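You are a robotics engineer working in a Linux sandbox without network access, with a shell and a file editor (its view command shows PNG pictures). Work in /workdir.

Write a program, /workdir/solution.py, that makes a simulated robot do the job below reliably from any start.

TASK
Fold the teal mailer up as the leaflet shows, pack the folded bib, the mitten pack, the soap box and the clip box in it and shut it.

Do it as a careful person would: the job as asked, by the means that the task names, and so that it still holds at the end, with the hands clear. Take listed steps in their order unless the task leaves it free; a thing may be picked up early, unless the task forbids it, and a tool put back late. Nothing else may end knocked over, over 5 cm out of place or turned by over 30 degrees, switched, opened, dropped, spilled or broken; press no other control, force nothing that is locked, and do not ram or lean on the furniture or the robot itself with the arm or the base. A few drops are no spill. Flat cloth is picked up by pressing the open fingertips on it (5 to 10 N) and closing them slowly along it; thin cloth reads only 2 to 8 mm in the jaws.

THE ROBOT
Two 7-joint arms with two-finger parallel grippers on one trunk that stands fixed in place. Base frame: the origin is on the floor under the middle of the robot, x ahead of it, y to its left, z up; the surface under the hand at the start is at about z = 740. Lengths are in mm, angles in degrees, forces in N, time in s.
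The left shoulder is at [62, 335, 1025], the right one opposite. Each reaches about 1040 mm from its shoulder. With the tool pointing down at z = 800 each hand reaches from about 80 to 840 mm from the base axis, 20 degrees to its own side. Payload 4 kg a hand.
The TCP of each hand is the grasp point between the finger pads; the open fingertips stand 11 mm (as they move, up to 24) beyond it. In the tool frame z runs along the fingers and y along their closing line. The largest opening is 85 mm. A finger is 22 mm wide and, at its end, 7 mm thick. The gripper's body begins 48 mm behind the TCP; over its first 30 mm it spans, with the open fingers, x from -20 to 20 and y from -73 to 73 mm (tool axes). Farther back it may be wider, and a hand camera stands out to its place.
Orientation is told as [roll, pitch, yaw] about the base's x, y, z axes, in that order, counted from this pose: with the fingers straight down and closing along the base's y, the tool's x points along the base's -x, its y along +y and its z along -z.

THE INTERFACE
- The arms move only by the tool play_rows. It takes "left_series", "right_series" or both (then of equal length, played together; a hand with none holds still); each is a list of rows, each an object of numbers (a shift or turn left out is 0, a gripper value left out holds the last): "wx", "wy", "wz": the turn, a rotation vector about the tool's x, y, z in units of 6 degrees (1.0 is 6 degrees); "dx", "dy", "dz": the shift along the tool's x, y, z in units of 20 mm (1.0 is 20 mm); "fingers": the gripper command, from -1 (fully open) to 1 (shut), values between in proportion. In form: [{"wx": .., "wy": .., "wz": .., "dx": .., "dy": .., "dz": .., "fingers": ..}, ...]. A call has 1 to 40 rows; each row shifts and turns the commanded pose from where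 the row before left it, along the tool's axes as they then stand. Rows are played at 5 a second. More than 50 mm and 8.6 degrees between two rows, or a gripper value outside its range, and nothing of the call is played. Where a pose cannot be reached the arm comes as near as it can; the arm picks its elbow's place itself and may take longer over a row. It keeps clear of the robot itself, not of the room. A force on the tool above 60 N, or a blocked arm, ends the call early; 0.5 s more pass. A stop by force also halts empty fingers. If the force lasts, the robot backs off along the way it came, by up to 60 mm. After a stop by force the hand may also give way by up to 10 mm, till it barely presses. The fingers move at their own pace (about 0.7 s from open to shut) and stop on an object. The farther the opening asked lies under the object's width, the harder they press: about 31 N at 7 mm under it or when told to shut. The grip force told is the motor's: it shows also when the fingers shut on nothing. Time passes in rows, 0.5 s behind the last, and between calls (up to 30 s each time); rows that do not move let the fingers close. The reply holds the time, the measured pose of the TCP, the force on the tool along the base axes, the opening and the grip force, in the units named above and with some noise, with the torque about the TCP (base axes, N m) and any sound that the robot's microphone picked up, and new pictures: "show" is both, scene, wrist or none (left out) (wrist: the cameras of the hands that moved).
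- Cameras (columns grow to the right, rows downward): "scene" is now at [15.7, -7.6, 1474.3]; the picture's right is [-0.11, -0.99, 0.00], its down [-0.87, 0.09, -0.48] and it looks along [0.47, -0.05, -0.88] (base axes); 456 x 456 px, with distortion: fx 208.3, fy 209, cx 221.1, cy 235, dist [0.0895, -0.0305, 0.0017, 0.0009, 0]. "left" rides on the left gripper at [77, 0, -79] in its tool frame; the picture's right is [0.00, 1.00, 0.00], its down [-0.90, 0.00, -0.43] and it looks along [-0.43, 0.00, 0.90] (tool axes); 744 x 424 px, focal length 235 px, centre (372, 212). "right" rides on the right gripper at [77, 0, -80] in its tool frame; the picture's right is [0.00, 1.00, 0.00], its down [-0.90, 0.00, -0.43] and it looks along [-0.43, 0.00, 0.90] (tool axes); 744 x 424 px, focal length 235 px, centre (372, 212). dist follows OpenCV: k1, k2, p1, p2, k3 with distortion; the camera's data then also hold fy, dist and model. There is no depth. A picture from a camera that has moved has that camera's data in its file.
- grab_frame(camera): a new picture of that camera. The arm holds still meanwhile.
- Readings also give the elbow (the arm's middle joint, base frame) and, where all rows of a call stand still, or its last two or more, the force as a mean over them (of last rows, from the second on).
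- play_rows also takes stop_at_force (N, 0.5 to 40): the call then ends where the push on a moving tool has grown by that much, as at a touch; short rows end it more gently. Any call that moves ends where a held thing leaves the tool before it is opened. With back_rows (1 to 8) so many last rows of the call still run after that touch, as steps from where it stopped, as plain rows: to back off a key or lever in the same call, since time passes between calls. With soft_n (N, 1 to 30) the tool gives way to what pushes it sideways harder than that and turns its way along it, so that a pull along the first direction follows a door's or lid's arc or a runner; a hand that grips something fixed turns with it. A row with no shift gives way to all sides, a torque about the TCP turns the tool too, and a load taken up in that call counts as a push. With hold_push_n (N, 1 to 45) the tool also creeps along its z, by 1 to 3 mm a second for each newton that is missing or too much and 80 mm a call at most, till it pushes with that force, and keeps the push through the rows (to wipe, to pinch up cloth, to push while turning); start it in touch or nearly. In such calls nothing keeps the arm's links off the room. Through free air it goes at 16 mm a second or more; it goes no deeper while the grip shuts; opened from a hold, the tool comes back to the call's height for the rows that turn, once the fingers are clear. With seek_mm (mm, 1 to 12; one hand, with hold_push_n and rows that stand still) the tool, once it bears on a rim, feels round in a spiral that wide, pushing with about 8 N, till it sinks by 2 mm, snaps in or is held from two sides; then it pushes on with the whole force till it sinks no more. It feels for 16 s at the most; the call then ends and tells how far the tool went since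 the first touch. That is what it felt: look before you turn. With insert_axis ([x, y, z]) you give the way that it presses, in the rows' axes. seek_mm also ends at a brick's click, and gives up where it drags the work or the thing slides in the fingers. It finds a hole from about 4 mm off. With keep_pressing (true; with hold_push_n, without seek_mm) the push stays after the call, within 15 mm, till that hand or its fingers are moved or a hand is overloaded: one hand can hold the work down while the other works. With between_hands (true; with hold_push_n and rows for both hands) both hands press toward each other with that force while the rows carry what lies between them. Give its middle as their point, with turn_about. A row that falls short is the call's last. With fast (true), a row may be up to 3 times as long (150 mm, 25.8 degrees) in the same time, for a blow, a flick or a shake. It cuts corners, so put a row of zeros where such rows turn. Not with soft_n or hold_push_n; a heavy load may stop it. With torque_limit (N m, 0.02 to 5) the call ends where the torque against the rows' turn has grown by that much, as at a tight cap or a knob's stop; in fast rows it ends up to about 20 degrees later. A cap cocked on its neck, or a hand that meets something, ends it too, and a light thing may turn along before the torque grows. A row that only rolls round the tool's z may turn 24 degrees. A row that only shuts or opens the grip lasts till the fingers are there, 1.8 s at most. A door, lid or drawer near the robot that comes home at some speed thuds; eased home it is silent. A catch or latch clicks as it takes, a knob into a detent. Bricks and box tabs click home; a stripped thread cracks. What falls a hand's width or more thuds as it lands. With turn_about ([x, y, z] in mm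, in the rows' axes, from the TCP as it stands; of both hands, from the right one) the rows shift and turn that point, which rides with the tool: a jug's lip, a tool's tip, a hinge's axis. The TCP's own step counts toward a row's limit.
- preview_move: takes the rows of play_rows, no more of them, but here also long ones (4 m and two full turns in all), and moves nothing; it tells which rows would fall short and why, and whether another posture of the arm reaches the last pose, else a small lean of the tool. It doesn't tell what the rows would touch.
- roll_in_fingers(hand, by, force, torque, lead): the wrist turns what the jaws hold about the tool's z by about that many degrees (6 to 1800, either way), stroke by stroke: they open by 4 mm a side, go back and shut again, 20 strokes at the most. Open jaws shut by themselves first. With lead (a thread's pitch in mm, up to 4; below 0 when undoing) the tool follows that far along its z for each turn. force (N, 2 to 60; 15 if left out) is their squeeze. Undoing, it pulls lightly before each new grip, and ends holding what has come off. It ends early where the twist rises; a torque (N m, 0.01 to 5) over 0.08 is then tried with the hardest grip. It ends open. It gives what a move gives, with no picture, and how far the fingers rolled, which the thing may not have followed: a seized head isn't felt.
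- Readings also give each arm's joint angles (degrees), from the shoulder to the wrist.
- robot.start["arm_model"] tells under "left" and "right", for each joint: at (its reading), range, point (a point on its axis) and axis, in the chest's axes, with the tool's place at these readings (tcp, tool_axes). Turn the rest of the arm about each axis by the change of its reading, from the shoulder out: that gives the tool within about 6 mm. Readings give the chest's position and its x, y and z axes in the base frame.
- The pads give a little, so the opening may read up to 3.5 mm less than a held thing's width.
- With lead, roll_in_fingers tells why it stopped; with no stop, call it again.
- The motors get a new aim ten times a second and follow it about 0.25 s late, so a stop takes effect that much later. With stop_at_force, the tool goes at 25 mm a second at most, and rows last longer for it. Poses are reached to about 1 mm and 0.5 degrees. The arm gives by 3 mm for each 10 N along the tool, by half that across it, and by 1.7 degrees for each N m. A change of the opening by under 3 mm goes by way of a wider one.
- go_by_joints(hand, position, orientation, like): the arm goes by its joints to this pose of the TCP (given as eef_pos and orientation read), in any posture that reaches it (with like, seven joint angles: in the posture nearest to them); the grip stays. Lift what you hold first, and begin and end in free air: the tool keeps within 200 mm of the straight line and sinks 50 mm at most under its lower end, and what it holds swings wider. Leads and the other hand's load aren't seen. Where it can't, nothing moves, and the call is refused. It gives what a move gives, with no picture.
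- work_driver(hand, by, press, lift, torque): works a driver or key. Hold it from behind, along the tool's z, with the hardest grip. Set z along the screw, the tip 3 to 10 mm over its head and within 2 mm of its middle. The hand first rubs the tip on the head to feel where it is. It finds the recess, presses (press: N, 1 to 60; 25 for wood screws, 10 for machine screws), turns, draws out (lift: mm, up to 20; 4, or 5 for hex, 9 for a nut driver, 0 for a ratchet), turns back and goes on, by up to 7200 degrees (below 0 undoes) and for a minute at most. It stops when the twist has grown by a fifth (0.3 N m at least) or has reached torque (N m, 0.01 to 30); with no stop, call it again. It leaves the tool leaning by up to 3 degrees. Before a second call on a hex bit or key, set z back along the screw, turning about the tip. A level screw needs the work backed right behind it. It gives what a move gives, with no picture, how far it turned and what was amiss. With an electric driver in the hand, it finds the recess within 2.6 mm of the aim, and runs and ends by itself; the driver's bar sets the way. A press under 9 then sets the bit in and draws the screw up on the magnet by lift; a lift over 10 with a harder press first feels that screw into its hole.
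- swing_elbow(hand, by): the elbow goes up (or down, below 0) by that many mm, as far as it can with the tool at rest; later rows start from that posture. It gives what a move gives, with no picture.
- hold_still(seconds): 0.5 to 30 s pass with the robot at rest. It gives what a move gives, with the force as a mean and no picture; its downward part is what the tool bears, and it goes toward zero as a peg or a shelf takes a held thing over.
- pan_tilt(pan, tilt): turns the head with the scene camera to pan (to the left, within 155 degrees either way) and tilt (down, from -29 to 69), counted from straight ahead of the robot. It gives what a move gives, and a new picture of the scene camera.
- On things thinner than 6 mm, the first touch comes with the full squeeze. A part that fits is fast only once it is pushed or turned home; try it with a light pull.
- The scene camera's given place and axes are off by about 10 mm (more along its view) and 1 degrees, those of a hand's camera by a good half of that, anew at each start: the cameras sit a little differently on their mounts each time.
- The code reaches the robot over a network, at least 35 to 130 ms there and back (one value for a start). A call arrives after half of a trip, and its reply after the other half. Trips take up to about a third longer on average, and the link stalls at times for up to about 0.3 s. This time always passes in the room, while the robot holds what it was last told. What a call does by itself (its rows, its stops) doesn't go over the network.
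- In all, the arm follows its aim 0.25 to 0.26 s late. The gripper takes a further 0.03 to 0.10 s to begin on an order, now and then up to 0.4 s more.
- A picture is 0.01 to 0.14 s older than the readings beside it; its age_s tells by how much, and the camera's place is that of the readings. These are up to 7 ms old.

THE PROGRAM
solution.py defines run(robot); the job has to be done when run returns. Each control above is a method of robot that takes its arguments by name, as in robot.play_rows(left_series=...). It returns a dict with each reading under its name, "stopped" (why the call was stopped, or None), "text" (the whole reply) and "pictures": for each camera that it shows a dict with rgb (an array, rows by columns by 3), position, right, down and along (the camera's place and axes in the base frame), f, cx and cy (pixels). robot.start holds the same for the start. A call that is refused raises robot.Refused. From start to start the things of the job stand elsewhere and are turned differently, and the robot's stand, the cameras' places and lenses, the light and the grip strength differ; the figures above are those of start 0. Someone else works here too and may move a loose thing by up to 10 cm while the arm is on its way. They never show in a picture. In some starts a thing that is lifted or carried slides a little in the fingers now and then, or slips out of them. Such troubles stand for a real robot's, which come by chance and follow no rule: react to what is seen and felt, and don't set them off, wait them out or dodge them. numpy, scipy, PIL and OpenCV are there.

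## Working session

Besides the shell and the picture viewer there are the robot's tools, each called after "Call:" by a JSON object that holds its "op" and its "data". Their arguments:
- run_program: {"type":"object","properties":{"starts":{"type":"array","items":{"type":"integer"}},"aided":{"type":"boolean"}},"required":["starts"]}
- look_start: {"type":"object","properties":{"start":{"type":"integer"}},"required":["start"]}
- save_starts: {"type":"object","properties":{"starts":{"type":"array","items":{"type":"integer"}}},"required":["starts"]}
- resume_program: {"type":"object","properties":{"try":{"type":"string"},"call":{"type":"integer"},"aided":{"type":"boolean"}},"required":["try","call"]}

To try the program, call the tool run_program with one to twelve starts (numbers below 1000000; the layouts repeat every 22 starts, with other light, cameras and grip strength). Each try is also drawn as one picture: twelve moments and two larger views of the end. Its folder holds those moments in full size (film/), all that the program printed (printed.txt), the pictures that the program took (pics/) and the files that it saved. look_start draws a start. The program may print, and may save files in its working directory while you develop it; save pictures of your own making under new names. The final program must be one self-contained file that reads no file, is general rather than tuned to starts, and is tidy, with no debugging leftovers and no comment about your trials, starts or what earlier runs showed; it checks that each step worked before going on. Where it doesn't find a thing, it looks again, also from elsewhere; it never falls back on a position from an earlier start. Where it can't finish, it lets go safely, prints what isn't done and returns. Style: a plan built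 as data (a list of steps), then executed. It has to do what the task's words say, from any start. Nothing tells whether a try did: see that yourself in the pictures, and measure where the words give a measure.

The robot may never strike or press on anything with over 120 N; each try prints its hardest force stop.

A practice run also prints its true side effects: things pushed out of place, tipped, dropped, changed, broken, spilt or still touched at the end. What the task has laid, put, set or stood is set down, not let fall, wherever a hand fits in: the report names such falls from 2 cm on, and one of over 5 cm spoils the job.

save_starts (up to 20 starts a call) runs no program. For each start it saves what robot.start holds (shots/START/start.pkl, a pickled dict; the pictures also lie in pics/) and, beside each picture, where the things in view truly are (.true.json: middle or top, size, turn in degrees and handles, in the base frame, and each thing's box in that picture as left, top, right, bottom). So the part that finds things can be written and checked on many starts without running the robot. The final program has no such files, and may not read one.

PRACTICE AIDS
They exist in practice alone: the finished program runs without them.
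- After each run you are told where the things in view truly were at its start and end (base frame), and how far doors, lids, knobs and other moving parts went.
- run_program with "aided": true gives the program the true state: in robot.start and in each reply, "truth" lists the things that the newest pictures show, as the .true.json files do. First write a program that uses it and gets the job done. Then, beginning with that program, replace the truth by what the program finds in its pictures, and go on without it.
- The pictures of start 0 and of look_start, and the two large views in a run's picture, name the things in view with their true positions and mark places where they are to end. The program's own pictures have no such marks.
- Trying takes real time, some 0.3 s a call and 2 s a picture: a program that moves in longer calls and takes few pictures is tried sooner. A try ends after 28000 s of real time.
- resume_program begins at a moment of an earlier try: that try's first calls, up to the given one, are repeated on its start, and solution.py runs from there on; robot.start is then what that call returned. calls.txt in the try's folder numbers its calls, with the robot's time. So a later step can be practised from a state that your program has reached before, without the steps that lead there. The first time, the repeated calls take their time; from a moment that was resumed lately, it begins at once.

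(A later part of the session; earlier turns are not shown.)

```bash
cd /workdir; cat src/c_vision.py
```

```text
# ---------------------------------------------------------------- seeing

def gripper_parts(width):
    """Corner points of convex pieces that cover a hand, from its fingertips' middle along the tool's axes."""
    gap, reach = width / 2, finger_reach(width)
    ring = [(cos(a), sin(a)) for a in range(0, 360, 45)]
    parts = [[(r * c, r * s, -reach - back) for back, r in ((48, 46), (150, 54), (340, 58)) for c, s in ring],
             [(x, y, -reach - back) for x in (-58, 102) for y in (-26, 26) for back in (68, 150)]]
    for side in (1, -1):
        for half, profile in ((12, [(gap, 0), (gap + 8, 0), (gap + 9, -38), (gap, -38)]),
                              (15, [(gap + 7, -8), (gap + 33, -48), (gap + 33, -58), (gap, -52)]),
                              (21, [(gap, -40), (gap + 33, -48), (73, -95), (37, -reach - 88), (5, -reach - 78)])):
            parts.append([(x, side * y, z) for x in (-half, half) for y, z in profile])
    return [np.array(part, float) for part in parts]


class View:
    """A picture from a hand's camera. A lens holds that camera's errors: shift, turn and focal length."""

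    def __init__(self, body, hand, lenses):
        picture = body.call('grab_frame', camera=hand)['pictures'][hand]
        self.hand, self.lenses = hand, lenses
        self.position = (np.array(picture['position']) - body.origin) @ TABLE_AXES
        axes = np.column_stack([picture[key] for key in ('right', 'down', 'along')])
        self.axes = Rotation.from_matrix(TABLE_AXES.T @ axes).as_matrix()
        self.focal, self.centre = picture['f'], np.array([picture['cx'], picture['cy']]) - 0.5
        rgb = np.asarray(picture['rgb'], np.float32)
        self.hidden = self._hands_in_view(body, rgb.shape[:2])
        self.rgb = rgb / self._table_colour(rgb)
        red, green, blue = np.moveaxis(gaussian_filter(self.rgb, (0.6, 0.6, 0)), -1, 0)
        self.teal = (green + blue) / 2 - red
        self.is_teal = (self.teal > 0.17 * (green + blue) + 0.015) & (abs(green - blue) < 0.3 * green)

    def _table_colour(self, rgb):
        pixels = rgb[::4, ::4][~self.hidden[::4, ::4]]
        pale = pixels[np.ptp(pixels, axis=1) < 0.3 * pixels.max(1)]
        return np.median(pale[pale.sum(1) >= np.percentile(pale.sum(1), 60)], axis=0)

    def _hands_in_view(self, body, shape):
        mask = np.zeros(shape, np.uint8)
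        for hand in HANDS:
            tip, turn = body.pose(hand)
            for part in gripper_parts(body.width(hand))[2 if hand == self.hand else 0:]:
                points = tip + part @ turn.T
                if ((points - self.position) @ self.axes[:, 2]).max() > 20:
                    pixels = np.clip(self.project(points), -3e4, 3e4).astype(np.int32)
                    cv2.fillConvexPoly(mask, cv2.convexHull(pixels), 1)
        return cv2.dilate(mask, np.ones((15, 15), np.uint8)) > 0

    def camera(self, lens=None):
        lens = self.lenses[self.hand] if lens is None else lens
        return (self.position + self.axes @ lens[:3],
                self.axes @ Rotation.from_rotvec(lens[3:6], degrees=True).as_matrix(),
                self.focal * (1 + lens[6] / 100))

    def project(self, points, lens=None):
        position, axes, focal = self.camera(lens)
        local = (points - position) @ axes
        return self.centre + focal * local[..., :2] / np.maximum(local[..., 2:], 4)

    def rays(self, pixels):
        position, axes, focal = self.camera()
        return position, np.c_[(pixels - self.centre) / focal, np.ones(len(pixels))] @ axes.T

    def sample(self, image, pixels, outside=0.0, order=1):
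        return map_coordinates(image, [pixels[..., 1], pixels[..., 0]], output=np.float32, order=order, cval=outside)

    def shows(self, pixels):
        return self.sample(self.hidden, pixels, outside=1, order=0) == 0

    def from_above(self, points):
        """The colours at a grid of points, and where they are seen."""
        pixels = self.project(points).astype(np.float32)
        return cv2.remap(self.rgb.astype(np.float32), pixels, None, cv2.INTER_LINEAR), self.shows(pixels)


class Card:
    """The mailer as the cameras see it: slabs with teal faces and folds, and brown cut edges."""

    def __init__(self):
        self.planes, self.brown, rims = {}, {}, []
        for index, (name, panel) in enumerate(PANELS.items()):
            creases = [p for p in PANELS.values() if p.parent == name] + [panel] * bool(panel.parent)
            planes, brown = [(0, 0, 1, CARD), (0, 0, -1, 0)], [False, False]
            for start, end in zip(panel.outline, np.roll(panel.outline, -1, axis=0)):
                length = np.linalg.norm(end - start)
                along = (end - start) / length
                planes.append((along[1], -along[0], 0, along[1] * start[0] - along[0] * start[1]))
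                brown.append(not any(abs((np.array([start, end]) - p.hinge[:2]) @ p.axis[1::-1]).max() < 0.1
                                     for p in creases))
                count = int(np.ceil(length / 4))
                rims += [(index, *(start + along * length * (k + 0.5) / count), z, *along, 0)
                         for k in range(count) for z in (0, CARD)]
            self.planes[name], self.brown[name] = np.array(planes, float), np.array(brown)
        rims = np.array(rims)
        self.panel, self.points, self.tangents = rims[:, 0].astype(int), rims[:, 1:4], rims[:, 4:]

    def rim(self, place, angles, chosen, ahead=0):
        """Chosen points on the panels' rims, in the table frame."""
        turns, shifts = map(np.array, zip(*folded(angles).values()))
        panel, flat = self.panel[chosen], self.points[chosen] + ahead * self.tangents[chosen]
        return laid(place, np.einsum('nij,nj->ni', turns[panel], flat) + shifts[panel])

    def hit(self, place, angles, start, rays):
        """How deep each ray first meets the card, and whether it is teal there."""
        start, rays = seen_from(place, start), rays @ rotation((0, 0, 1), place[2])
        depth, teal = np.full(len(rays), np.inf), np.zeros(len(rays), bool)
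        for name, (turn, shift) in folded(angles).items():
            normals = self.planes[name][:, :3] @ turn.T
            rate = rays @ normals.T + 1e-12
            cross = (self.planes[name][:, 3] - normals @ (start - shift)) / rate
            entries = np.where(rate < 0, cross, -np.inf)
            entry = entries.max(1)
            nearer = (entry < np.where(rate > 0, cross, np.inf).min(1)) & (entry > 0) & (entry < depth)
            depth[nearer], teal[nearer] = entry[nearer], ~self.brown[name][entries[nearer].argmax(1)]
        return depth, teal

    def borders(self, view, place, angles, names=PANELS):
        """The rim points at which the view should show teal ending: their indices, pixels and outward normals."""
        chosen = np.flatnonzero(np.isin(self.panel, [list(PANELS).index(name) for name in names]))
        points = self.rim(place, angles, chosen)
        pixels = view.project(points)
        along = view.project(self.rim(place, angles, chosen, ahead=1)) - pixels
        scale = np.linalg.norm(along, axis=1)
        position, axes, focal = view.camera()
        depth = (points - position) @ axes[:, 2]
        keep = view.shows(pixels) & (depth > 30) & (scale * depth / focal > 0.3)
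        chosen, pixels, depth = chosen[keep], pixels[keep], depth[keep]
        normals = along[keep, ::-1] * [1, -1] / scale[keep, None]
        (near_a, teal_a), (near_b, teal_b) = (self.hit(place, angles, *view.rays(pixels + side * normals))
                                              for side in (-0.5, 0.5))
        keep = (teal_a != teal_b) & (abs(np.minimum(near_a, near_b) - depth) < 6)
        return chosen[keep], pixels[keep], (normals * np.where(teal_a, 1, -1)[:, None])[keep]

    @staticmethod
    def _drop(view, pixels, normals, offsets):
        """How much the teal falls off outward, at these offsets along the normals."""
        line = pixels[:, None] + normals[:, None] * offsets[None, :, None]
        inner, outer = line - normals[:, None], line + normals[:, None]
        return (view.sample(view.teal, inner) - view.sample(view.teal, outer)) * view.shows(inner) * view.shows(outer)

    def _match(self, view, place, angles, reach):
        chosen, pixels, normals = self.borders(view, place, angles)
        offsets = np.arange(-reach - 1, reach + 1.01, 0.25)
        drop = self._drop(view, pixels, normals, offsets)
        best = (drop * (1 - 0.5 * (offsets / (reach + 1)) ** 2)).argmax(1)
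        peak = drop[np.arange(len(best)), best]
        weights = np.clip(drop - 0.6 * peak[:, None], 1e-9, None) * (abs(offsets - offsets[best, None]) < 2)
        offset = weights @ offsets / weights.sum(1)
        good = (peak > 0.035) & (abs(offset) < reach)
        return chosen[good], (pixels + normals * offset[:, None])[good], normals[good]

    def support(self, views, place, angles, names=PANELS):
        """For each border point that the views should show, from 0 to 1 how clearly they do."""
        drops = [self._drop(view, *self.borders(view, place, angles, names)[1:], np.array([-0.7, 0, 0.7])).max(1)
                 for view in views]
        return np.clip(np.concatenate(drops) / 0.07, 0, 1)

    def scan(self, views, place, angles, name, span):
        """The angle of one crease, within a span about its guess, that suits the views best."""
        names = [name]
        for child, panel in PANELS.items():
            if panel.parent in names:
                names.append(child)
        trials = angles.get(name, 0) + sweep(-span, span, 1.5 if len(names) == 1 else 0.7)
        scores = [(self.support(views, place, {**angles, name: a}, names) - 0.3).sum() for a in trials]
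        return float(trials[np.argmax(gaussian_filter(scores, 0.7))])

    def fit(self, views, place, angles, free=(), lenses=None, reaches=(6, 3, 2)):
        """Refines the place and the free crease angles; with lenses, the cameras' errors as well."""
        hands = sorted({view.hand for view in views}) if lenses else []
        start = np.r_[place, [angles.get(name, 0) for name in free], np.zeros(7 * len(hands))]
        spread = np.r_[30, 30, 10, [3] * len(free), [4, 4, 5, 0.6, 0.6, 0.6, 0.5] * len(hands)]

        def unpack(x):
            return (x[:3], {**angles, **dict(zip(free, x[3:]))},
                    dict(zip(hands, x[3 + len(free):].reshape(-1, 7))))

        def misses(x):
            place, angles, lens = unpack(x)
            return np.concatenate([
                ((view.project(self.rim(place, angles, chosen), lens.get(view.hand)) - found) * normals).sum(1)
                for view, (chosen, found, normals) in zip(views, matches)] + [0.3 * (x - start) / spread])

        x = np.concatenate([start[:3 + len(free)]] + [lenses[hand] for hand in hands])
        for reach in reaches:
            matches = [self._match(view, *unpack(x)[:2], reach) for view in views]
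            x = least_squares(misses, x, loss='cauchy', f_scale=reach / 4, x_scale=spread, max_nfev=12).x
            if lenses:
                lenses.update(unpack(x)[2])
        return unpack(x)[:2]

    def search(self, views, guess, angles, shift, swing):
        """The rough place, within a shift and a swing of the guess, at which the card covers the teal in view."""
        floor = grid(np.arange(-290, 291, 20.0), np.arange(-190, 391, 20.0), 0).reshape(-1, 3)
        probes = []
        for view in views:
            start = view.camera()[0]
            rays = laid(guess, floor) - start
            depth, _ = self.hit(guess, angles, start, rays)
            covered = np.isfinite(depth)
            near = cv2.dilate(covered.reshape(30, 30).astype(np.uint8), np.ones((5, 5), np.uint8)).ravel() > 0
            points = seen_from(guess, start + rays * np.where(covered, depth, 1)[:, None])
            vote = gaussian_filter(np.where(view.hidden, 0, 2.0 * view.is_teal - 1), 2)
            probes.append((view, vote, points[near], np.where(covered, 1.0, -1.0)[near]))
        best = np.array(guess, float)
        for step, turn in ((16, 8), (4, 2)):
            shifts = grid(sweep(-shift, shift, step), sweep(-shift, shift, step), 0).reshape(-1, 3)
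            trials = []
            for angle in best[2] + sweep(-swing, swing, turn):
                scores = sum(view.sample(vote, view.project(laid((*best[:2], angle), points) + shifts[:, None]))
                             @ signs for view, vote, points, signs in probes)
                trials.append((scores.max(), *(best[:2] + shifts[scores.argmax(), :2]), angle))
            best, shift, swing = np.array(max(trials)[1:]), step, turn
        return np.r_[best[:2], wrap(best[2])]


def teal_middle(views):
    """The middle of the largest patch of teal on the table, or None."""
    points = grid(np.arange(-700, 700, 5.0), np.arange(150, 1000, 5.0), CARD)
    votes = 0
    for view in views:
        pixels = view.project(points)
        votes = votes + (2 * view.sample(view.is_teal, pixels, order=0) - 1) * view.shows(pixels)
    count, labels, stats, _ = cv2.connectedComponentsWithStats((votes > 0).astype(np.uint8))
    if count < 2 or stats[1:, cv2.CC_STAT_AREA].max() * 25 < 30000:
        return None
    return points[labels == 1 + stats[1:, cv2.CC_STAT_AREA].argmax()].mean(0)


def table_edge(views, place):
    """The table's near edge by the mailer, as a place on it whose v points into the table, or None."""
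    best = (0, None)
    for angle in np.arange(-50, 50.1, 1.0):
        depths = np.arange(-330, 0, 2.0)
        points = laid((*place[:2], angle), grid(np.arange(-330, 331, 10.0), depths, 0))
        rises, counts = 0, 0
        for view in views:
            rgb, seen = view.from_above(points)
            seen &= view.sample(view.is_teal, view.project(points), order=0) == 0
            light = np.log(rgb.mean(-1) + 0.03)
            usable = seen[4:] & seen[:-4] & (rgb[4:].min(-1) > 0.6)
            rises = rises + (np.clip(light[4:] - light[:-4], -0.1, 0.35) * usable).sum(1)
            counts = counts + seen[4:].sum(1)
        scores = gaussian_filter(rises / (counts + 20), 1.5)
        if scores.max() > best[0]:
            best = (scores.max(), np.r_[laid((*place[:2], angle), [0, depths[2 + scores.argmax()], 0])[:2], angle])
    return best[1] if best[0] > 0.06 else None


def likeness(rgb, good):
    """Two maps: how much each colour stands out as the top of this good, and how well it tells it from others."""
    logs = np.log(gaussian_filter(rgb, (0.7, 0.7, 0)) + 0.02)
    tint = logs[..., ::2] - logs[..., 1:2]

    def near(colour):
        return np.exp(-((tint - colour) ** 2).sum(-1) / (2 * (0.08 + 0.22 * np.linalg.norm(colour)) ** 2))

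    own, light = near(good.colour), logs.max(-1)
    if not any(good.colour):
        return 3 * np.maximum(light, -0.7), own
    body = np.maximum(own, near(BAND_COLOUR)) if good.banded else own
    return body * np.clip(1.3 + light, 0, 1.3), own


def good_score(maps, good, trials):
    """How well the top of a good fits maps from likeness() at trial places, given in the maps' own mm."""
    stands_out, own, seen, pitch = maps
    half = np.array([good.length, good.width]) / 2
    turns = np.stack([[cos(trials[:, 2]), sin(trials[:, 2])], [-sin(trials[:, 2]), cos(trials[:, 2])]])

    def at(image, points):
        cells = (np.einsum('pi,ijn->npj', points, turns) + trials[:, None, :2]) / pitch
        return map_coordinates(image, [cells[..., 1], cells[..., 0]], output=np.float32, order=1, mode='nearest')

    spread, gap, steps, visible = np.linspace(-0.85, 0.85, 9), 1 + 1.2 * pitch, [], 1
    for normal in np.array([(1, 0), (-1, 0), (0, 1), (0, -1)]):
        side = (normal + spread[:, None] * normal[::-1]) * half
        steps.append(np.tanh(at(stands_out, side - gap * normal) - at(stands_out, side + gap * normal)).mean(1))
        visible = visible * at(seen, side + gap * normal).min(1)
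    ends = np.array([(u, v) for u in (-0.85, -0.7, 0.7, 0.85) for v in (-0.7, 0, 0.7)]) * half
    return (np.mean(steps, axis=0) + np.min(steps, axis=0)) / 2 * at(own, ends).mean(1) * visible


def find_good(views, name, middle, reach, floor=0.0):
    """The best place of a good within reach (u, v) of a middle, and a score; over 0.2 it is there."""
    good, best = GOODS[name], (None, 0)
    pitch = 1.0 if max(reach) < 150 else 2.0
    corner = np.asarray(middle[:2], float) - reach - 50
    us, vs = (np.arange(0, 2 * side + 100, pitch) for side in reach)
    for view in views:
        rgb, seen = view.from_above(grid(corner[0] + us, corner[1] + vs, floor + good.height))
        maps = (*likeness(rgb, good), seen.astype(np.float32), pitch)
        mark = maps[1] if any(good.colour) else np.minimum(
            np.hypot(*np.gradient(gaussian_filter(maps[0], 1))) / pitch, 0.05) * maps[1]
        mark = gaussian_filter(mark * seen, 18 / pitch)
        peaks = np.argwhere((mark == cv2.dilate(mark, np.ones((15, 15)))) & seen & (mark > 0.2 * mark.max()))
        for row, column in sorted(peaks, key=lambda cell: -mark[tuple(cell)])[:3 if any(good.colour) else 12]:
            offsets = sweep(-18, 18, 3)
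            trials = np.stack(np.meshgrid(us[column] + offsets, vs[row] + offsets, np.arange(0, 180, 7.5)),
                              -1).reshape(-1, 3)
            start = trials[good_score(maps, good, trials).argmax()]
            tuned = minimize(lambda x: -good_score(maps, good, x[None])[0], start, method='Nelder-Mead',
                             options=dict(initial_simplex=start + 2 * np.eye(4, 3), xatol=0.1, maxfev=80))
            place = tuned.x + [*corner, 0]
            if -tuned.fun > best[1] and (abs(place[:2] - middle[:2]) <= reach).all():
                best = (place, -tuned.fun)
    return best


def bare_table(views, points):
    """Which points of a grid on the table top any view shows as bare table."""
    bare = False
    for view in views:
        rgb, seen = view.from_above(points)
        light = gaussian_filter(np.log(rgb.mean(-1) + 0.03), 0.7)
        bare = bare | (seen & (rgb.min(-1) > 0.65) & (np.ptp(rgb, axis=-1) < 0.12)
                       & (np.hypot(*np.gradient(light)) < 0.04))
    return bare
```

```bash
cd /workdir; cat src/d_paths.py src/f_plan.py
```

```text
# ---------------------------------------------------------------- hand paths on the mailer

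BACK_CREASE = np.array([0, 60.5, CARD / 2])
DOWN = upright(270)


def moved(to, *shift):
    return to._replace(tip=np.add(to.tip, shift))


def camera_at(u, v, z, bearing, tilt=0):
    """The open hand with its camera at this point."""
    turn = upright(bearing) @ rotation((0, 1, 0), tilt)
    return To(np.array([u, v, z]) - turn @ [77, 0, -90], turn, 85)


def pitched(to, angle):
    """A waypoint carried along as the mailer's front is raised about the back crease."""
    turn = rotation((-1, 0, 0), angle)
    return To(BACK_CREASE + turn @ (to.tip - BACK_CREASE), turn @ to.turn, pace=8)


def behind(name, angles, spot, turn):
    """The shut fingertips bearing on the outer face of a panel, at a spot of the flat blank."""
    normal = folded(angles)[name][0][:, 2]
    corner = 11 * abs(turn[:, 0] @ normal) + 7 * abs(turn[:, 1] @ normal)
    return To(on_card(name, angles, [*spot, 0]) - normal * corner, turn, 0)


def under_front_edge(angle, depth=16, width=50):
    """Open jaws whose lower finger is a ramp under the front edge, raised about the back crease."""
    turn = lean(-90, 30, 180)
    edge = BACK_CREASE + rotation((-1, 0, 0), angle) @ [80, -183.5, 0]
    return To(edge + turn[:, 2] * depth + np.array([0, cos(30), sin(30)]) * (width / 2 - 1), turn, width, 12)


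def on_front_wall(base, wall):
    """Jaws on the front wall, with base and wall at these angles from the table."""
    crease = BACK_CREASE + rotation((-1, 0, 0), base) @ [80, -121, 0]
    return To(crease + rotation((-1, 0, 0), wall) @ [0, -40, 0], lean(-90, 90 - wall, 180))


def astride_front_wall(angle, u, z):
    """Upright jaws astride the leaning front wall: one tip on its inner face, the other pad on its edge."""
    inner = -60.5 + (CARD / 2 - (z - CARD / 2) * cos(angle)) / sin(angle)
    outer = on_card('front', {'front': angle}, [u, -123, 0])[1]
    return To(np.array([u, (inner + outer) / 2, z]), upright(0), inner - outer, 8)


def push_back_wall(angle, angles):
    """The finger takes the lid by its far edge and slides down toward the wall; past 143 it only presses down."""
    turn = lean(ramp(angle, [40, 70], [-8, 0]), ramp(angle, [110, 135], [45, 30]), 90)
    if angle < 90:
        edge = on_card('tuck', {'back': angle}, [45, 298, 0])
        return To(edge + [-14, ramp(angle - angles['back'], [0, 8], [32, 14]), -24], turn, 0)
    to = behind('tuck', {'back': min(angle, 143)}, (35, ramp(angle, [105, 135], [272, 110])), turn)
    return to if angle <= 143 else moved(to, 0, (143 - angle) / 6, 143 - angle)._replace(pace=3)


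def push_back_ear(angle, angles):
    stages = [-15, 40, 80, 120, 150]
    turn = lean(ramp(angle, stages, [12, -10, -35, -60, -75]), ramp(angle, stages, [52, 52, 44, 33, 31]),
                ramp(angle, stages, [195, 205, 215, 225, 230]))
    return behind('right back ear', {'back': angles['back'], 'right back ear': angle},
                  (143, ramp(angle, [50, 120], [82.5, 98.5])), turn)


def push_front_ear(angle, angles):
    return behind('right front ear', {'front': angles['front'], 'right front ear': angle}, (143, -98.5),
                  upright(ramp(angle, [60, 160], [200, 250])))


def push_side(angle, angles=None):
    spot = (ramp(angle, [8, 30], [224, 213.5]), ramp(angle, [22, 45], [-40, -28]))
    return behind('right outer', {'right outer': angle}, spot, lean(0, ramp(angle, [20, 80], [50, 25]), 180))


def astride_side(inner, outer, z, pace=6):
    """Open jaws astride the side wall, with the faces of their pads at these u."""
    return To(np.array([(inner + outer) / 2, 0, z]), DOWN, outer - inner, pace)


def roll_down(angle):
    """The inner finger keeps on the inner wall as that swings down from level."""
    return astride_side(96.5 - 52 * cos(angle) - CARD / 2 * sin(angle), 106,
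                        64 - 52 * sin(angle) + CARD / 2 * cos(angle))


def push_wing(angle, angles):
    """The lid gives way a little, first forward and then backward, as the wing is pushed round."""
    stages = [-15, 60, 110, 160]
    turn = lean(ramp(angle, stages, [25, 10, -35, -75]), ramp(angle, stages, [35, 35, 32, 30]),
                ramp(angle, stages, [200, 205, 205, 215]))
    giving = {'back': ramp(angle, [-10, 10, 90, 130], [90, 92, 92, 88]), 'right wing': angle,
              'lid': ramp(angle, [-10, 15, 60, 90, 150], [0, 9, 8, 3, -7])}
    return behind('right wing', giving, (ramp(angle, [60, 120], [136.4, 132.4]), 182), turn)


def press_tuck(angle):
    """The fingertips press on the tuck flap's edge, and on its face once it hangs down."""
    giving = {'back': ramp(angle, [90, 140], [89, 86]), 'lid': ramp(angle, [40, 90, 150], [3, 0, -4]), 'tuck': angle}
    if angle <= 90:
        tip = on_card('tuck', giving, [38, 298, CARD / 2]) + [0, 0, CARD / 2 * sin(angle)]
    else:
        tip = on_card('tuck', giving, [38, ramp(angle, [90, 120], [278, 284]), 0]) + [0, -20, 0]
    return To(tip, upright(292), 40, 5)


def on_lid(angle, along, width):
    """The rear fingertip on the lid, so far along it from its crease."""
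    return To(on_card('lid', {'back': 90, 'lid': angle}, [35, 124 + along, 0]) - [0, width / 2, 0],
              upright(180), width, 6)


def pinch_lid(angle):
    """Open jaws astride the tuck crease, one tip on the lid and the other keeping the tuck flap bent in."""
    width, tuck = ramp(angle, [25, 45], [44, 62]), ramp(angle, [45, 60, 76], [112, 110, 104])
    from_crease = width * sin(tuck + angle - 90) / sin(tuck)
    return on_lid(angle, 117.3 + CARD / 2 * sin(tuck / 2) / cos(tuck / 2) - from_crease, width)


# How a crease is bent past its mark, so that it springs back to it. The path starts `margin` degrees short of the
# panel, comes in by the `entry` offsets, goes to `over`, stays some seconds, goes back to `leave` and off by `exit`.
Bend = namedtuple('Bend', 'path margin entry over seconds leave exit rest least')
BENDS = {
    'back': Bend(push_back_wall, 0, [(170, -70, 90), (120, 0, 20)], 160, 60, 80, (170, -10, 30), 91, 84),
    'back ear': Bend(push_back_ear, 16, [(70, 18, 90), (40, 18, 5), (0, 18, 0)], 163, 15, 85, (20, -20, 90), 95, 82),
    'front ear': Bend(push_front_ear, 24, [(0, 0, 90)], 152, 15, 75, (10, 0, 90), 89, 82),
    'wing': Bend(push_wing, 25, [(70, 12, 80), (40, 12, 5), (0, 12, 0)], 160, 15, 75, (50, -10, 60), 95, 86),
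}


# ---------------------------------------------------------------- the plan

PLAN = [
    ('find the mailer and the goods', Job.survey),
    ('set aside goods that lie in the way', Job.clear_way),
    ('slide the blank to the table edge', Job.slide_blank),
    ('calibrate the hand cameras', Job.calibrate),
    ('crease the front and back walls', Job.crease_walls),
    ('stand the back wall up', Job.stand_back_wall),
    ('stand the front wall up', Job.hold_front, 'right', 75),
    ('fold the left back ear in', Job.bend, 'left', 'back ear'),
    ('fold the left front ear in', Job.bend, 'left', 'front ear'),
    ('pass the front wall to the left hand', Job.hand_over, 'left'),
    ('fold the right back ear in', Job.bend, 'right', 'back ear'),
    ('fold the right front ear in', Job.bend, 'right', 'front ear'),
    ('raise the right side wall', Job.raise_side, 'right'),
    ('pass the front wall to the right hand', Job.hand_over, 'right'),
    ('raise the left side wall', Job.raise_side, 'left'),
    ('roll the left side wall in', Job.roll_side, 'left'),
    ('pass the front wall to the left hand', Job.hand_over, 'left'),
    ('roll the right side wall in', Job.roll_side, 'right'),
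    ('let go of the front wall', Job.let_go, 'left'),
    *((f'pack the {name}', Job.pack, name) for name in SLOTS),
    ('hold the front wall', Job.hold_front, 'right', 55),
    ('fold the left wing in', Job.bend, 'left', 'wing'),
    ('let go of the front wall', Job.let_go, 'right'),
    ('hold the front wall', Job.hold_front, 'left', 60),
    ('fold the right wing in', Job.bend, 'right', 'wing'),
    ('bend the tuck flap', Job.bend_tuck),
    ('let go of the front wall', Job.let_go, 'left'),
    ('shut the lid', Job.shut_lid),
]


def run(robot):
    job = Job(robot)
    for index, (what, step, *arguments) in enumerate(PLAN):
        try:
            step(job, *arguments)
        except Trouble as trouble:
            print(f'Could not {what}: {trouble}.')
            print('Not done:', '; '.join(entry[0] for entry in PLAN[index:]))
            break
    else:
        print('The mailer is folded, packed and shut.')
    try:
        job.clear_hands()
    except Trouble as trouble:
        print(f'Could not take the hands clear: {trouble}.')
```

```bash
cd /workdir; cat src/e_steps.py
```

```text
# ---------------------------------------------------------------- the steps

WORK_V = 510
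SURVEY = [(230, 400, 400, 270), (230, 600, 380, 270)]
SURVEY_AGAIN = [(420, 450, 380, 240), (130, 640, 330, 200)]
LOOKOUTS = [(170, -40, 380, 270), (190, -90, 350, 215, 10)]
CALIBRATION = [(30, 40, 250, 180, 20), (130, 190, 300, 90, 10), (120, -60, 230, 270)]
OVERHEAD = (0, -70, 300, 270)
PARKED = To(np.array([310, 0, 290]), upright(180))
HUB = np.array([0, 60, CARD])
FINGER_ROOM = [np.array([(-u, near), (u, near), (u, far), (-u, far)])
               for u, near, far in ((275, -70, 10), (205, 0, 140))]
LANE = 270
CELL = 4.0
TABLE_GRID = grid(np.arange(-760, 760, CELL), np.arange(150, 1000, CELL), 0)
SEEN = 0.15

# How a good goes in: the jaws close across it (0) or along it (90), with the hand at one of some leans and the
# fingertips so high on it. It is set down at a spot, so far over the floor as the fingers need to clear the goods
# beside it, and pushed on to its place, where the gripper would not fit.
Slot = namedtuple('Slot', 'jaws leans grip_z spot gap place')
SLOTS = {
    'folded bib': Slot(0, (10, 20), 6.5, (-26, 3), 0, (-59, 3)),
    'mitten pack': Slot(0, (10, 20), 6.5, (26, 3), 0, (60, 3)),
    'soap box': Slot(90, (18,), 8, (1, 27), 13.5, (1, 27)),
    'clip box': Slot(90, (0, 10), 8, (1, -20), 12, (1, -20)),
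}
Grasp = namedtuple('Grasp', 'hand jaws lean to')


def outline_of(name):
    return np.array([(-1, -1), (1, -1), (1, 1), (-1, 1)]) * GOODS[name][:2] / 2


def corners(name, place):
    return laid(place, np.c_[outline_of(name), np.zeros(4)])


def covered(shapes):
    """The cells of the table under some convex outlines, each at its place."""
    cells = np.zeros(TABLE_GRID.shape[:2], np.uint8)
    for place, outline in shapes:
        points = laid(place, np.c_[outline, np.zeros(len(outline))]) - TABLE_GRID[0, 0]
        cv2.fillConvexPoly(cells, np.round(points[:, :2] / CELL).astype(np.int32), 1)
    return cells > 0


def distance_to(cells):
    return cv2.distanceTransform((~cells).astype(np.uint8), cv2.DIST_L2, 5) * CELL


def hand_cloud(width):
    shares = np.linspace(0, 1, 9)[:, None, None, None]
    return np.concatenate([(part[:, None] * shares + part * (1 - shares)).reshape(-1, 3)
                           for part in gripper_parts(width)])


class Job:
    """What is known of the scene, and the steps that work on it."""

    def __init__(self, robot):
        self.body, self.card = Body(robot), Card()
        self.lenses = {hand: np.zeros(7) for hand in HANDS}
        self.place, self.angles, self.locked = np.zeros(3), {}, set()
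        self.edge, self.station, self.bare, self.room = None, None, None, None
        self.goods, self.packed, self.grips, self.carrier = {}, [], {}, None

    # ------------------------------------------------------------ looking

    def tool(self, hand, place=None):
        return Tool(self.body, hand, self.place if place is None else place, mirrored=hand == 'left')

    @property
    def headroom(self):
        return max(150, on_card('tuck', {'back': self.angles.get('back', 0)}, [0, 298, 0])[2] + 50)

    def view(self, hand, spot=None, place=None):
        if spot:
            self.tool(hand, place).fly(camera_at(*spot), self.headroom)
        return View(self.body, hand, self.lenses)

    def park(self, hand):
        if np.linalg.norm(self.tool(hand).tip - PARKED.tip) > 80:
            self.tool(hand).fly(PARKED, self.headroom)

    def survey_views(self, spots):
        for spot in spots:
            for hand in HANDS:
                self.tool(hand, (0, 0, 0)).fly(camera_at(*spot), max(230, self.headroom))
            yield from (self.view(hand) for hand in HANDS)

    def fitted(self, views, place, expected):
        """Takes over the mailer's place and angles from the views, if they bear them out."""
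        angles = {**self.angles, **expected}
        for name in expected:
            angles[name] = self.card.scan(views, place, angles, name, 30)
        free = [name for name in angles if name not in self.locked]
        place, angles = self.card.fit(views, place, angles, free)
        support = self.card.support(views, place, angles)
        if len(support) < 60 or support.mean() < 0.6:
            return False
        self.place, self.angles = place, angles
        return True

    def inspect(self, hand, expected=None, spots=LOOKOUTS):
        """Looks at the mailer for its place and angles; `expected` has guesses for creases that were just bent."""
        views, expected = [], expected or {}
        for spot in spots:
            views.append(self.view(hand, spot))
            if self.fitted(views, self.place, expected):
                return
            guess = self.card.search(views, self.place, {**self.angles, **expected}, 112, 32)
            if self.fitted(views, guess, expected):
                return
        raise Trouble('the mailer is not to be made out')

    def find_blank(self, views):
        middle = teal_middle(views)
        if middle is None:
            return False
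        guesses = [self.card.search(views, np.r_[laid((*middle[:2], angle), [0, -70, 0])[:2], angle], {}, 32, 16)
                   for angle in range(0, 360, 30)]
        place = max(guesses, key=lambda guess: self.card.support(views, guess, {}).mean())
        self.place, _ = self.card.fit(views, place, {}, lenses=self.lenses, reaches=(8, 4, 2))
        self.edge = table_edge(views, self.place)
        return self.edge is not None and self.card.support(views, self.place, {}).mean() > 0.75

    def find_goods(self, views, names):
        """Notes where these goods lie; tells whether all were found."""
        found = {name: find_good(views, name, (0, 600), np.array([620, 340])) for name in names}
        self.goods.update({name: place for name, (place, score) in found.items() if score > SEEN})
        return all(score > SEEN for _, score in found.values())

    def survey(self):
        views = []
        for spots in (SURVEY, SURVEY_AGAIN):
            views += self.survey_views(spots)
            if self.find_blank(views) and self.find_goods(views, GOODS):
                self.bare = self.table_top(views)
                return
        raise Trouble('the mailer, the table edge or one of the goods is not to be found')

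    def table_top(self, views):
        """The cells of the mailer's table that hold nothing but the mailer and the goods."""
        ours = covered([(self.place, panel.outline) for panel in PANELS.values()]
                       + [(place, outline_of(name)) for name, place in self.goods.items()])
        top = bare_table(views, TABLE_GRID) | (distance_to(ours) < 24)
        top &= seen_from(self.edge, TABLE_GRID)[..., 1] > 0
        labels = cv2.connectedComponents(cv2.medianBlur(top.astype(np.uint8), 3), connectivity=4)[1]
        return labels == np.median(labels[ours & top])

    def calibrate(self):
        """Finds the hand cameras' errors from views of the flat blank from all sides."""
        self.inspect('right')
        views = []
        for hand in HANDS:
            self.park(other(hand))
            views += [self.view(hand, spot) for spot in LOOKOUTS[:1] + CALIBRATION]
        self.park('right')
        self.place, _ = self.card.fit(views, self.place, {}, lenses=self.lenses, reaches=(6, 3, 2, 1.5))
        if self.card.support(views, self.place, {}).mean() < 0.8:
            raise Trouble('the views of the blank do not agree')

    # ------------------------------------------------------------ bringing the blank to the table edge

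    def by_edge(self, u, depth):
        """The place at this u that lies square to the table's edge and so far in from it."""
        along = (u - laid(self.edge, [0, depth, 0])[0]) / cos(self.edge[2])
        return np.r_[laid(self.edge, [along, depth, 0])[:2], self.edge[2]]

    def work_place(self, station):
        return self.by_edge(station[0], max(60, 83 + WORK_V - station[1]))

    @staticmethod
    def strokes(place, station):
        """The places that the blank passes through: it is brought over in one stroke, and turned in several."""
        swing = wrap(station[2] - place[2])
        return [np.r_[laid(station, HUB)[:2] - laid((0, 0, angle), HUB)[:2], angle]
                for angle in place[2] + sweep(0, swing + 1e-6, 60)[1:]]

    def room_left(self, station):
        """For each cell of the table, how far it is from all that the blank and the fingers will sweep."""
        stops = [self.place, *self.strokes(self.place, station)]
        return distance_to(covered([(place, panel.outline) for first, last in zip(stops, stops[1:])
                                    for place in np.linspace(first, last, 12) for panel in PANELS.values()]
                                   + [(self.work_place(station), outline) for outline in FINGER_ROOM]))

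    def in_the_way(self, room):
        return [name for name, place in self.goods.items() if (room[covered([(place, outline_of(name))])] < 10).any()]

    def clear_way(self):
        """Picks the station at the table's edge, and sets goods aside that the work there would touch."""
        stations = [self.by_edge(u, 83) for u in (0, -20, 20, -40, 40)]
        self.station = min(stations, key=lambda station: len(self.in_the_way(self.room_left(station))))
        self.room = self.room_left(self.station)
        for _ in range(8):
            names = self.in_the_way(self.room)
            if not names:
                return
            self.set_aside(names[0])
        raise Trouble('goods are still in the way')

    def slide_blank(self):
        """Slides the blank under open fingertips till its front wall overhangs the table's edge."""
        for stroke in range(9):
            miss = self.place - self.station
            if np.hypot(*miss[:2]) < 4 and abs(wrap(miss[2])) < 1.2:
                return
            hand = HANDS[int(self.place[0] > -60)]
            self.park(other(hand))
            goal = self.strokes(self.place, self.station)[0]
            tool, flip = self.tool(hand, (0, 0, 0)), MIRROR if hand == 'left' else np.eye(3)
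            swing = (goal[2] - self.place[2]) * flip[0, 0]
            start = To(flip @ laid(self.place, HUB), upright(100 - swing / 2), 85)
            tool.fly(start, self.headroom)
            self.bear_on(tool, start, 12)
            if stroke == 0:
                self.body.origin[2] += self.touched - CARD + 0.5
            tool.press(12, To([*(flip @ laid(goal, HUB))[:2], tool.tip[2]], upright(100 + swing / 2), pace=10), WAIT)
            tool.rise(40)
            self.place = goal
            self.inspect(hand)
        raise Trouble('the blank does not come to the table edge')

    def bear_on(self, tool, spot, force, keep=False):
        """Comes down on a spot and presses there."""
        tool.go(moved(spot, 0, 0, 14))
        if not tool.touch(moved(spot, 0, 0, -10).tip, 6):
            raise Trouble('the fingertips met nothing')
        self.touched = tool.tip[2]
        tool.press(force, keep=keep)

    def pin(self, hand, spot, force):
        tool = self.tool(hand)
        tool.fly(moved(spot, 30, 0, 0), self.headroom)
        tool.go(moved(spot, 0, 0, 50))
        self.bear_on(tool, spot, force, keep=True)

    # ------------------------------------------------------------ folding

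    def crease_walls(self):
        """With the back wall pinned, tips the base up by the front wall; lays it down again with that wall upright."""
        left, right = self.tool('left'), self.seize_front_edge()
        right.go(*(on_front_wall(angle, angle) for angle in sweep(60, 100, 6)))
        right.go(*(on_front_wall(angle, max(angle, 90)) for angle in sweep(100, 46, 6)))
        left.rise(120)
        left.go(To([300, 60, 200]))
        right.go(*(on_front_wall(angle, 90) for angle in sweep(46, 6, 6)))
        self.place = self.work_place(self.station)
        right = self.tool('right')
        right.go(on_front_wall(6, 90)._replace(pace=8), on_front_wall(0, 90)._replace(pace=6),
                 *(on_front_wall(0, angle) for angle in [*sweep(90, 115, 6), *sweep(115, 62, 6)]))
        self.pin('left', To([203, 0, CARD], upright(0), 85), 22)
        right.go(To(width=40), WAIT, WAIT, To(on_front_wall(0, 62).tip + np.array([0, -cos(62), sin(62)]) * 70))
        self.inspect('right', {'back': 36, 'front': 57, 'lid': 0})
        if self.angles['back'] < 24 or self.angles['front'] < 42:
            raise Trouble('the front and back walls have not taken their creases')

    def seize_front_edge(self):
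        for _ in range(3):
            self.slide_blank()
            pinned = self.place
            self.pin('left', To([92, 98, CARD], lean(90, 15, 90), 85), 18)
            self.inspect('right')
            right = self.tool('right')
            if np.hypot(*(self.place - pinned)[:2]) < 6:
                start = under_front_edge(0)
                right.fly(moved(start, 0, -15, 60), self.headroom)
                right.go(moved(start, 0, -15, 60)._replace(pace=30), moved(start, 0, -8, 0),
                         *map(under_front_edge, sweep(0, 58, 4)), under_front_edge(59, 22, 25),
                         on_front_wall(60, 60)._replace(width=4))
                if 2 < right.grip() < 6:
                    return right
                right.go(To(width=50), WAIT, moved(under_front_edge(58), 0, -60, 40))
            self.tool('left').rise(120)
            self.inspect('right', {'back': 0})
        raise Trouble('the front wall is not to be seized')

    def bend(self, hand, crease):
        name, bend = crease if crease in PANELS else f'{hand} {crease}', BENDS[crease]
        for extra in (0, 4, 8):
            tool, angles = self.tool(hand), {name: 0, **self.angles}
            first, over = angles[name] - bend.margin, bend.over + extra
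            entry = [moved(bend.path(first, angles), *offset) for offset in bend.entry]
            tool.fly(entry[0], self.headroom)
            tool.go(*entry, *(bend.path(angle, angles) for angle in sweep(first, over, 5)))
            self.body.dwell(bend.seconds * (1 + extra / 4))
            tool.go(*(bend.path(angle, angles)._replace(pace=30) for angle in sweep(over, bend.leave, 6)),
                    moved(bend.path(bend.leave, angles), *bend.exit))
            self.inspect(hand, {name: bend.rest})
            if self.angles[name] >= bend.least:
                return
        raise Trouble(f'the {name} crease springs back')

    def stand_back_wall(self):
        self.bend('right', 'back')
        self.tool('left').rise(self.headroom)
        self.inspect('right', {'left back ear': -22, 'right back ear': -22})

    def hold_front(self, hand, u):
        """Grips the front wall and holds it upright."""
        for _ in range(3):
            angle = min(self.angles['front'], 90) if not self.grips else 90
            tool, z = self.tool(hand), 38 if angle > 85 else 28
            start = astride_front_wall(angle, u, z)
            start = start._replace(width=start.width + 30, pace=20)
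< truncated lines 307-331 >
... = f'{hand} outer', Tool(self.body, other(hand), self.place)
        held = self.grips[other(hand)]
        held = To(seen_from(self.place, held.tip), holder.axes.T @ held.turn)
        for extra in (0, 8, 16):
            tool, start = self.tool(hand), push_side(6)
            tool.fly(moved(start, 40, 0, 90), self.headroom)
            holder.go(*(pitched(held, angle) for angle in sweep(0, 25, 5)))
            tool.go(moved(start, 40, 0, 90), moved(start, 25, 0, 0)._replace(pace=20), start._replace(pace=10),
                    *map(push_side, sweep(6, 25, 5)))
            holder.go(*(pitched(held, angle) for angle in sweep(25, 0, 5)))
            tool.go(*map(push_side, [*sweep(25, 102 + extra, 5), *sweep(102 + extra, 45, 7)]),
                    moved(push_side(45), 40, 0, 10), moved(push_side(45), 60, 0, 80))
            self.inspect(hand, {name: 52, f'{hand} top': 0, f'{hand} inner': 0, 'back': self.angles['back']})
            if self.angles[name] > 40:
                return
        raise Trouble(f'the {hand} side wall does not come up')

    def true_back_wall(self, hand):
        """Nudges the lid from behind till the back wall stands square."""
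        turn = lean(0, 20, 180)
        for angle in (94, 97, 101, 106):
            if self.angles['back'] >= 87:
                return
            tool = self.tool(hand)
            start = moved(behind('tuck', self.angles, (70, 272), turn), 0, 35, 0)
            end = behind('tuck', {'back': angle}, (70, 276), turn)
            tool.fly(moved(start, 130, 0, 20), self.headroom)
            tool.go(moved(start, 130, 0, 20), start, end._replace(pace=8), moved(end, 0, 50, 0),
                    moved(end, 160, 50, 20))
            self.inspect(hand, {'back': 88})
        if self.angles['back'] < 85:
            raise Trouble('the back wall does not stay square')

    def roll_side(self, hand):
        """Rolls the side wall over the ears, squeezes it, and presses its tabs home."""
        self.true_back_wall(hand)
        tool = self.tool(hand)
        tool.fly(astride_side(230, 280, 150), self.headroom)
        tool.go(astride_side(230, 280, 75, 30), astride_side(170, 220, 75, 30), astride_side(130, 180, 100, 30),
                astride_side(90, 140, 105), astride_side(65, 115, 90), astride_side(58, 108, 70),
                astride_side(58, 108, 50), *map(roll_down, (40, 50, 60, 70)),
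                astride_side(88, 106, 12), astride_side(95, 105, 12), WAIT)
        if not 7.5 < tool.grip() < 12:
            raise Trouble(f'the {hand} side wall has not rolled over')
        tool.go(To(width=30), WAIT, To([100, 0, 85]), To(width=0), WAIT, WAIT, To([100, 0, 72]))
        tool.touch([100, 0, 55], 25)
        seated = abs(tool.tip[2] - 65.5) < 2
        tool.rise(130)
        square = {f'{hand} {name}': 90 for name in ('outer', 'top', 'inner', 'front ear', 'back ear')}
        self.angles.update(square)
        self.locked.update(square)
        self.inspect(hand)
        if not seated:
            raise Trouble(f'the tabs of the {hand} side wall are not home')

    # ------------------------------------------------------------ the goods

    def blocked(self, to, name):
        """Whether a hand at this waypoint would touch another good or the mailer."""
        blocks = [(place, GOODS[good].length / 2, GOODS[good].width / 2, GOODS[good].height)
                  for good, place in self.goods.items() if good != name]
        if self.locked:
            blocks += [(self.place, 110, 66, 66), ((*laid(self.place, [0, 60, 0])[:2], self.place[2]), 150, 18, 240)]
        cloud = to.tip + hand_cloud(to.width) @ to.turn.T
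        return any((abs(seen_from(place, cloud)) < np.add(sizes, 3)).all(1).any() for place, *sizes in blocks)

    def grasp_at(self, name, hand, jaws, tilt, bearing):
        good, place = GOODS[name], self.goods[name]
        bearing = place[2] + jaws + 180 * round((bearing - place[2] - jaws) / 180)
        return Grasp(hand, jaws, tilt, To(np.r_[place[:2], max(SLOTS[name].grip_z, 3.5 + 11 * abs(sin(tilt)))],
                                          lean(bearing, tilt, bearing),
                                          min(85, 16 + (good.length if jaws else good.width))))

    def grasp(self, name, all_jaws, leans):
        """The first of these grasps that is free and in easy reach, or None."""
        hand = HANDS[int(seen_from(self.place, [*self.goods[name][:2], 0])[0] > 0)]
        easy = 150 if hand == 'right' else 30
        for tilt, jaws, bearing in product(leans, all_jaws, (easy, easy + 180)):
            grasp = self.grasp_at(name, hand, jaws, tilt, bearing)
            tip, turn, width, _ = grasp.to
            if not self.blocked(grasp.to, name) and self.body.reaches(
                    hand, [*self.lane_to(hand, tip - 80 * turn[:, 2]), tip], turn, width):
                return grasp
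        return None

    def lane_to(self, hand, point):
        """A way to a point from beside the mailer, round its lid."""
        side, (u, v, z) = 1 if hand == 'right' else -1, seen_from(self.place, point)
        return list(laid(self.place, [(side * LANE, -30, z), (side * max(LANE, side * u), v, z), (u, v, z)]))

    def look_for(self, name):
        """Finds a good again that is not where it was."""
        for hand in HANDS:
            self.retire(hand)
        views = []
        for spots in (SURVEY, SURVEY_AGAIN):
            views += self.survey_views(spots)
            if self.find_goods(views, [name]):
                return
        raise Trouble(f'the {name} is not to be found')

    def retire(self, hand):
        """Brings a hand back beside the mailer, if it is out behind it."""
        tool = Tool(self.body, hand)
        if self.tool(hand).tip[1] > 40:
            tool.go(*map(To, self.lane_to(hand, [*tool.tip[:2], max(tool.tip[2], 80)])[::-1]))

    def holds(self, grasp, name):
        return abs(self.body.width(grasp.hand) - (GOODS[name].length if grasp.jaws else GOODS[name].width)) < 6

    def pick(self, name, all_jaws, leans):
        """Lifts a good and brings it beside the mailer. Gives the grasp, or None if no such grasp is to be had."""
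        for _ in range(8):
            grasp = self.grasp(name, all_jaws, leans)
            if grasp is None:
                return None
            self.park(other(grasp.hand))
            self.retire(grasp.hand)
            tool, (tip, turn, _, _) = Tool(self.body, grasp.hand), grasp.to
            lane = self.lane_to(grasp.hand, tip - 80 * turn[:, 2])
            tool.fly(To(lane[0], turn, 85), 150 if abs(self.tool(grasp.hand).tip[0]) > 200 else self.headroom)
            tool.go(*map(To, lane))
            known = self.goods[name]
            place, score = find_good([self.view(grasp.hand)], name, known, np.array([125, 125]))
            if score < SEEN:
                self.look_for(name)
                continue
            self.goods[name] = place
            if np.hypot(*(place - known)[:2]) > 12 or abs(wrap(place[2] - known[2], 180)) > 10:
                continue
            grasp = self.grasp_at(name, *grasp[:3], np.degrees(np.arctan2(turn[1, 0], turn[0, 0])))
            tool.go(moved(grasp.to, *-30 * turn[:, 2]))
            if not tool.go(grasp.to._replace(pace=5), stop_at_force=6):
                tool.grip()
            self.carrier = grasp.hand
            tool.go(To(tool.tip - 45 * turn[:, 2], pace=10))
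            if self.holds(grasp, name):
                tool.go(*(To(point, pace=20) for point in self.lane_to(grasp.hand, tool.tip)[1::-1]))
            if self.holds(grasp, name):
                return grasp
            self.carrier = None
        raise Trouble(f'the {name} is not to be picked up')

    def set_down(self, tool, tip):
        tool.go(To(np.add(tip, [0, 0, 25]), pace=20))
        tool.go(To(tip, pace=4), stop_at_force=4)
        tool.go(To(width=min(85, tool.width + 9)), WAIT, WAIT, WAIT, To(tool.tip + [0, 0, 25], pace=8))
        self.carrier = None

    def free_spot(self, hand, name):
        side = 1 if hand == 'right' else -1
        free = np.minimum(self.room, distance_to(~self.bare))
        for good, place in self.goods.items():
            if good != name:
                free = np.minimum(free, np.linalg.norm(TABLE_GRID[..., :2] - place[:2], axis=-1) - 55)
        away = np.linalg.norm(TABLE_GRID - laid(self.station, [side * 340, 90, 0]), axis=-1)
        best = np.unravel_index(np.argmax(np.where(away < 200, np.minimum(free, 62) - 0.04 * away, -99)), free.shape)
        if free[best] < 40:
            raise Trouble(f'there is no room to set the {name} aside')
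        return TABLE_GRID[best]

    def set_aside(self, name):
        """Puts a good down at a free spot, turned so that it is easy to pack from there."""
        grasp = self.pick(name, (0, 90), (0, 12, -12, 24, -24))
        if grasp is None:
            raise Trouble(f'the {name} is out of reach')
        tool, spot = Tool(self.body, grasp.hand), self.free_spot(grasp.hand, name)
        bearing = 90 if grasp.jaws != SLOTS[name].jaws else 180 * (grasp.hand == 'right')
        tool.go(*self.body.glide(grasp.hand, spot + [0, 0, 50], lean(bearing, grasp.lean, bearing)))
        if self.holds(grasp, name):
            self.set_down(tool, spot + [0, 0, grasp.to.tip[2]])
            self.goods[name] = np.r_[spot[:2], bearing - grasp.jaws]
        else:
            self.carrier = None
            self.look_for(name)

    def in_mailer(self, hand, name):
        """Looks into the mailer for a good; gives its place in the mailer's frame, or None."""
        view = self.view(hand, OVERHEAD)
        self.fitted([view], self.place, {})
        place, score = find_good([view], name, self.place, np.array([95, 60]), CARD)
        if score < SEEN:
            return None
        self.goods[name] = place
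        return np.r_[seen_from(self.place, [*place[:2], 0])[:2], place[2] - self.place[2]]

    def pack(self, name):
        slot = SLOTS[name]
        for _ in range(5):
            grasp = self.pick(name, [slot.jaws], slot.leans)
            if grasp is None:
                self.set_aside(name)
                continue
            hand, tool = grasp.hand, Tool(self.body, grasp.hand)
            beside = Tool(self.body, hand, self.place).put(To([*seen_from(self.place, tool.tip)[:2], 100],
                                                              lean(270, grasp.lean, 270)))
            tool.go(*self.body.glide(hand, beside.tip, beside.turn))
            if self.holds(grasp, name):
                self.inspect(hand, spots=[None])
                tool = Tool(self.body, hand, self.place)
                tool.go(To([slot.spot[0], -10, 100], lean(270, grasp.lean, 270), pace=20), To([*slot.spot, 90]))
            if self.holds(grasp, name):
                self.set_down(tool, [*slot.spot, CARD + grasp.to.tip[2] + slot.gap])
                tool.go(To([slot.spot[0], -10, 110]))
            self.carrier = None
            place = self.in_mailer(hand, name)
            if place is not None:
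                return self.settle(hand, name, place)
            self.look_for(name)
        raise Trouble(f'the {name} does not get into the mailer')

    def settle(self, hand, name, place):
        """Pushes a good out to its side of the mailer, and checks that it leaves room for the lid's flaps."""
        goal = SLOTS[name].place[0]
        side = np.sign(goal)
        for _ in range(3):
            if place is None or SLOTS[name].spot == SLOTS[name].place or (goal - place[0]) * side < 2.5:
                break
            tool, v = Tool(self.body, hand, self.place), np.clip(place[1], -20, 12)
            start = side * (min(side * corners(name, place)[:, 0]) - 12)
            end = goal - side * (GOODS[name].width / 2 + 7)
            tool.go(To([start, v, 110], lean(270, 10, 270), 0), To([start, v, 30]))
            if not tool.go(To([start, v, CARD + 6], pace=5), stop_at_force=5):
                tool.go(To([end, v, CARD + 6], pace=4), WAIT, To([end - 6 * side, v, CARD + 6]))
            tool.rise(110)
            place = self.in_mailer(hand, name)
        if place is None or (abs(corners(name, place)[:, :2] - [0, 4]) > [88, 55]).any():
            raise Trouble(f'the {name} does not lie right in the mailer')
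        self.packed.append(name)
        self.park(hand)

    # ------------------------------------------------------------ shutting

    def bend_tuck(self):
        """Tips the tuck flap over by its edge. It is bent no further than it needs, as its spring holds the lid."""
        for _ in range(3):
            tool = self.tool('right')
            edge = To(on_card('tuck', self.angles, [38, 298, CARD / 2]), upright(292), 40)
            tool.fly(moved(edge, 60, -20, 50), self.headroom)
            tool.go(moved(edge, 0, 0, 12))
            if tool.touch(moved(edge, 0, 0, -10).tip, 5):
                edge = To(tool.tip, pace=4)
                tool.press(9, WAIT, WAIT, moved(edge, 0, -26, 0))
                tool.go(moved(edge, 0, -30, -16)._replace(pace=3), WAIT, WAIT, *map(press_tuck, sweep(45, 122, 6)),
                        *(press_tuck(angle)._replace(pace=30) for angle in sweep(122, 50, 6)))
            self.inspect('right', {'tuck': 59})
            if self.angles['tuck'] > 40:
                return
        raise Trouble('the tuck flap does not bend')

    def shut_lid(self):
        """Leads the lid down with the tuck flap held in, and presses it home."""
        turn = lean(0, 30, 0)
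        self.pin('left', To(np.array([104.85, -12, 65.9]) + turn[:, 0] * 5, turn, 40), 20)
        self.inspect('right')
        tool, above = self.tool('right'), To(np.array([35, 52, 222]), upright(180), 60)
        tool.fly(moved(above, 20, 0, 48), self.headroom)
        tool.go(above, moved(above, 0, -4, -52)._replace(pace=6), *map(pinch_lid, sweep(0, 76, 4.5)),
                *(on_lid(angle, 62, 85) for angle in (78, 82, 85, 87)))
        home = on_lid(90, 62, 85)
        tool.touch(moved(home, 0, 0, -10).tip, 10)
        tool.go(moved(home, 0, 0, 8)._replace(pace=2), moved(home, 0, 0, 25))
        left = self.tool('left')
        left.go(To(left.tip + [0, 0, 15], pace=5), To(left.tip + [60, 0, 90]))
        self.angles.update({'lid': 90, 'tuck': 90, 'left wing': 90, 'right wing': 90})
        self.inspect('right', {'lid': 90})
        if self.angles['lid'] + self.angles['back'] < 175:
            raise Trouble('the lid stands ajar')

    # ------------------------------------------------------------ ending

    def clear_hands(self):
        """Sets down what is carried, lets go of the mailer and takes both hands up and away."""
        if self.carrier:
            tool = Tool(self.body, self.carrier)
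            tool.touch([*tool.tip[:2], 6], 4)
            self.set_down(tool, tool.tip)
        for hand in HANDS:
            self.tool(hand).go(To(width=max(36, self.body.width(hand))), WAIT, WAIT)
        for hand in HANDS:
            self.tool(hand).rise(200)
            self.park(hand)
```

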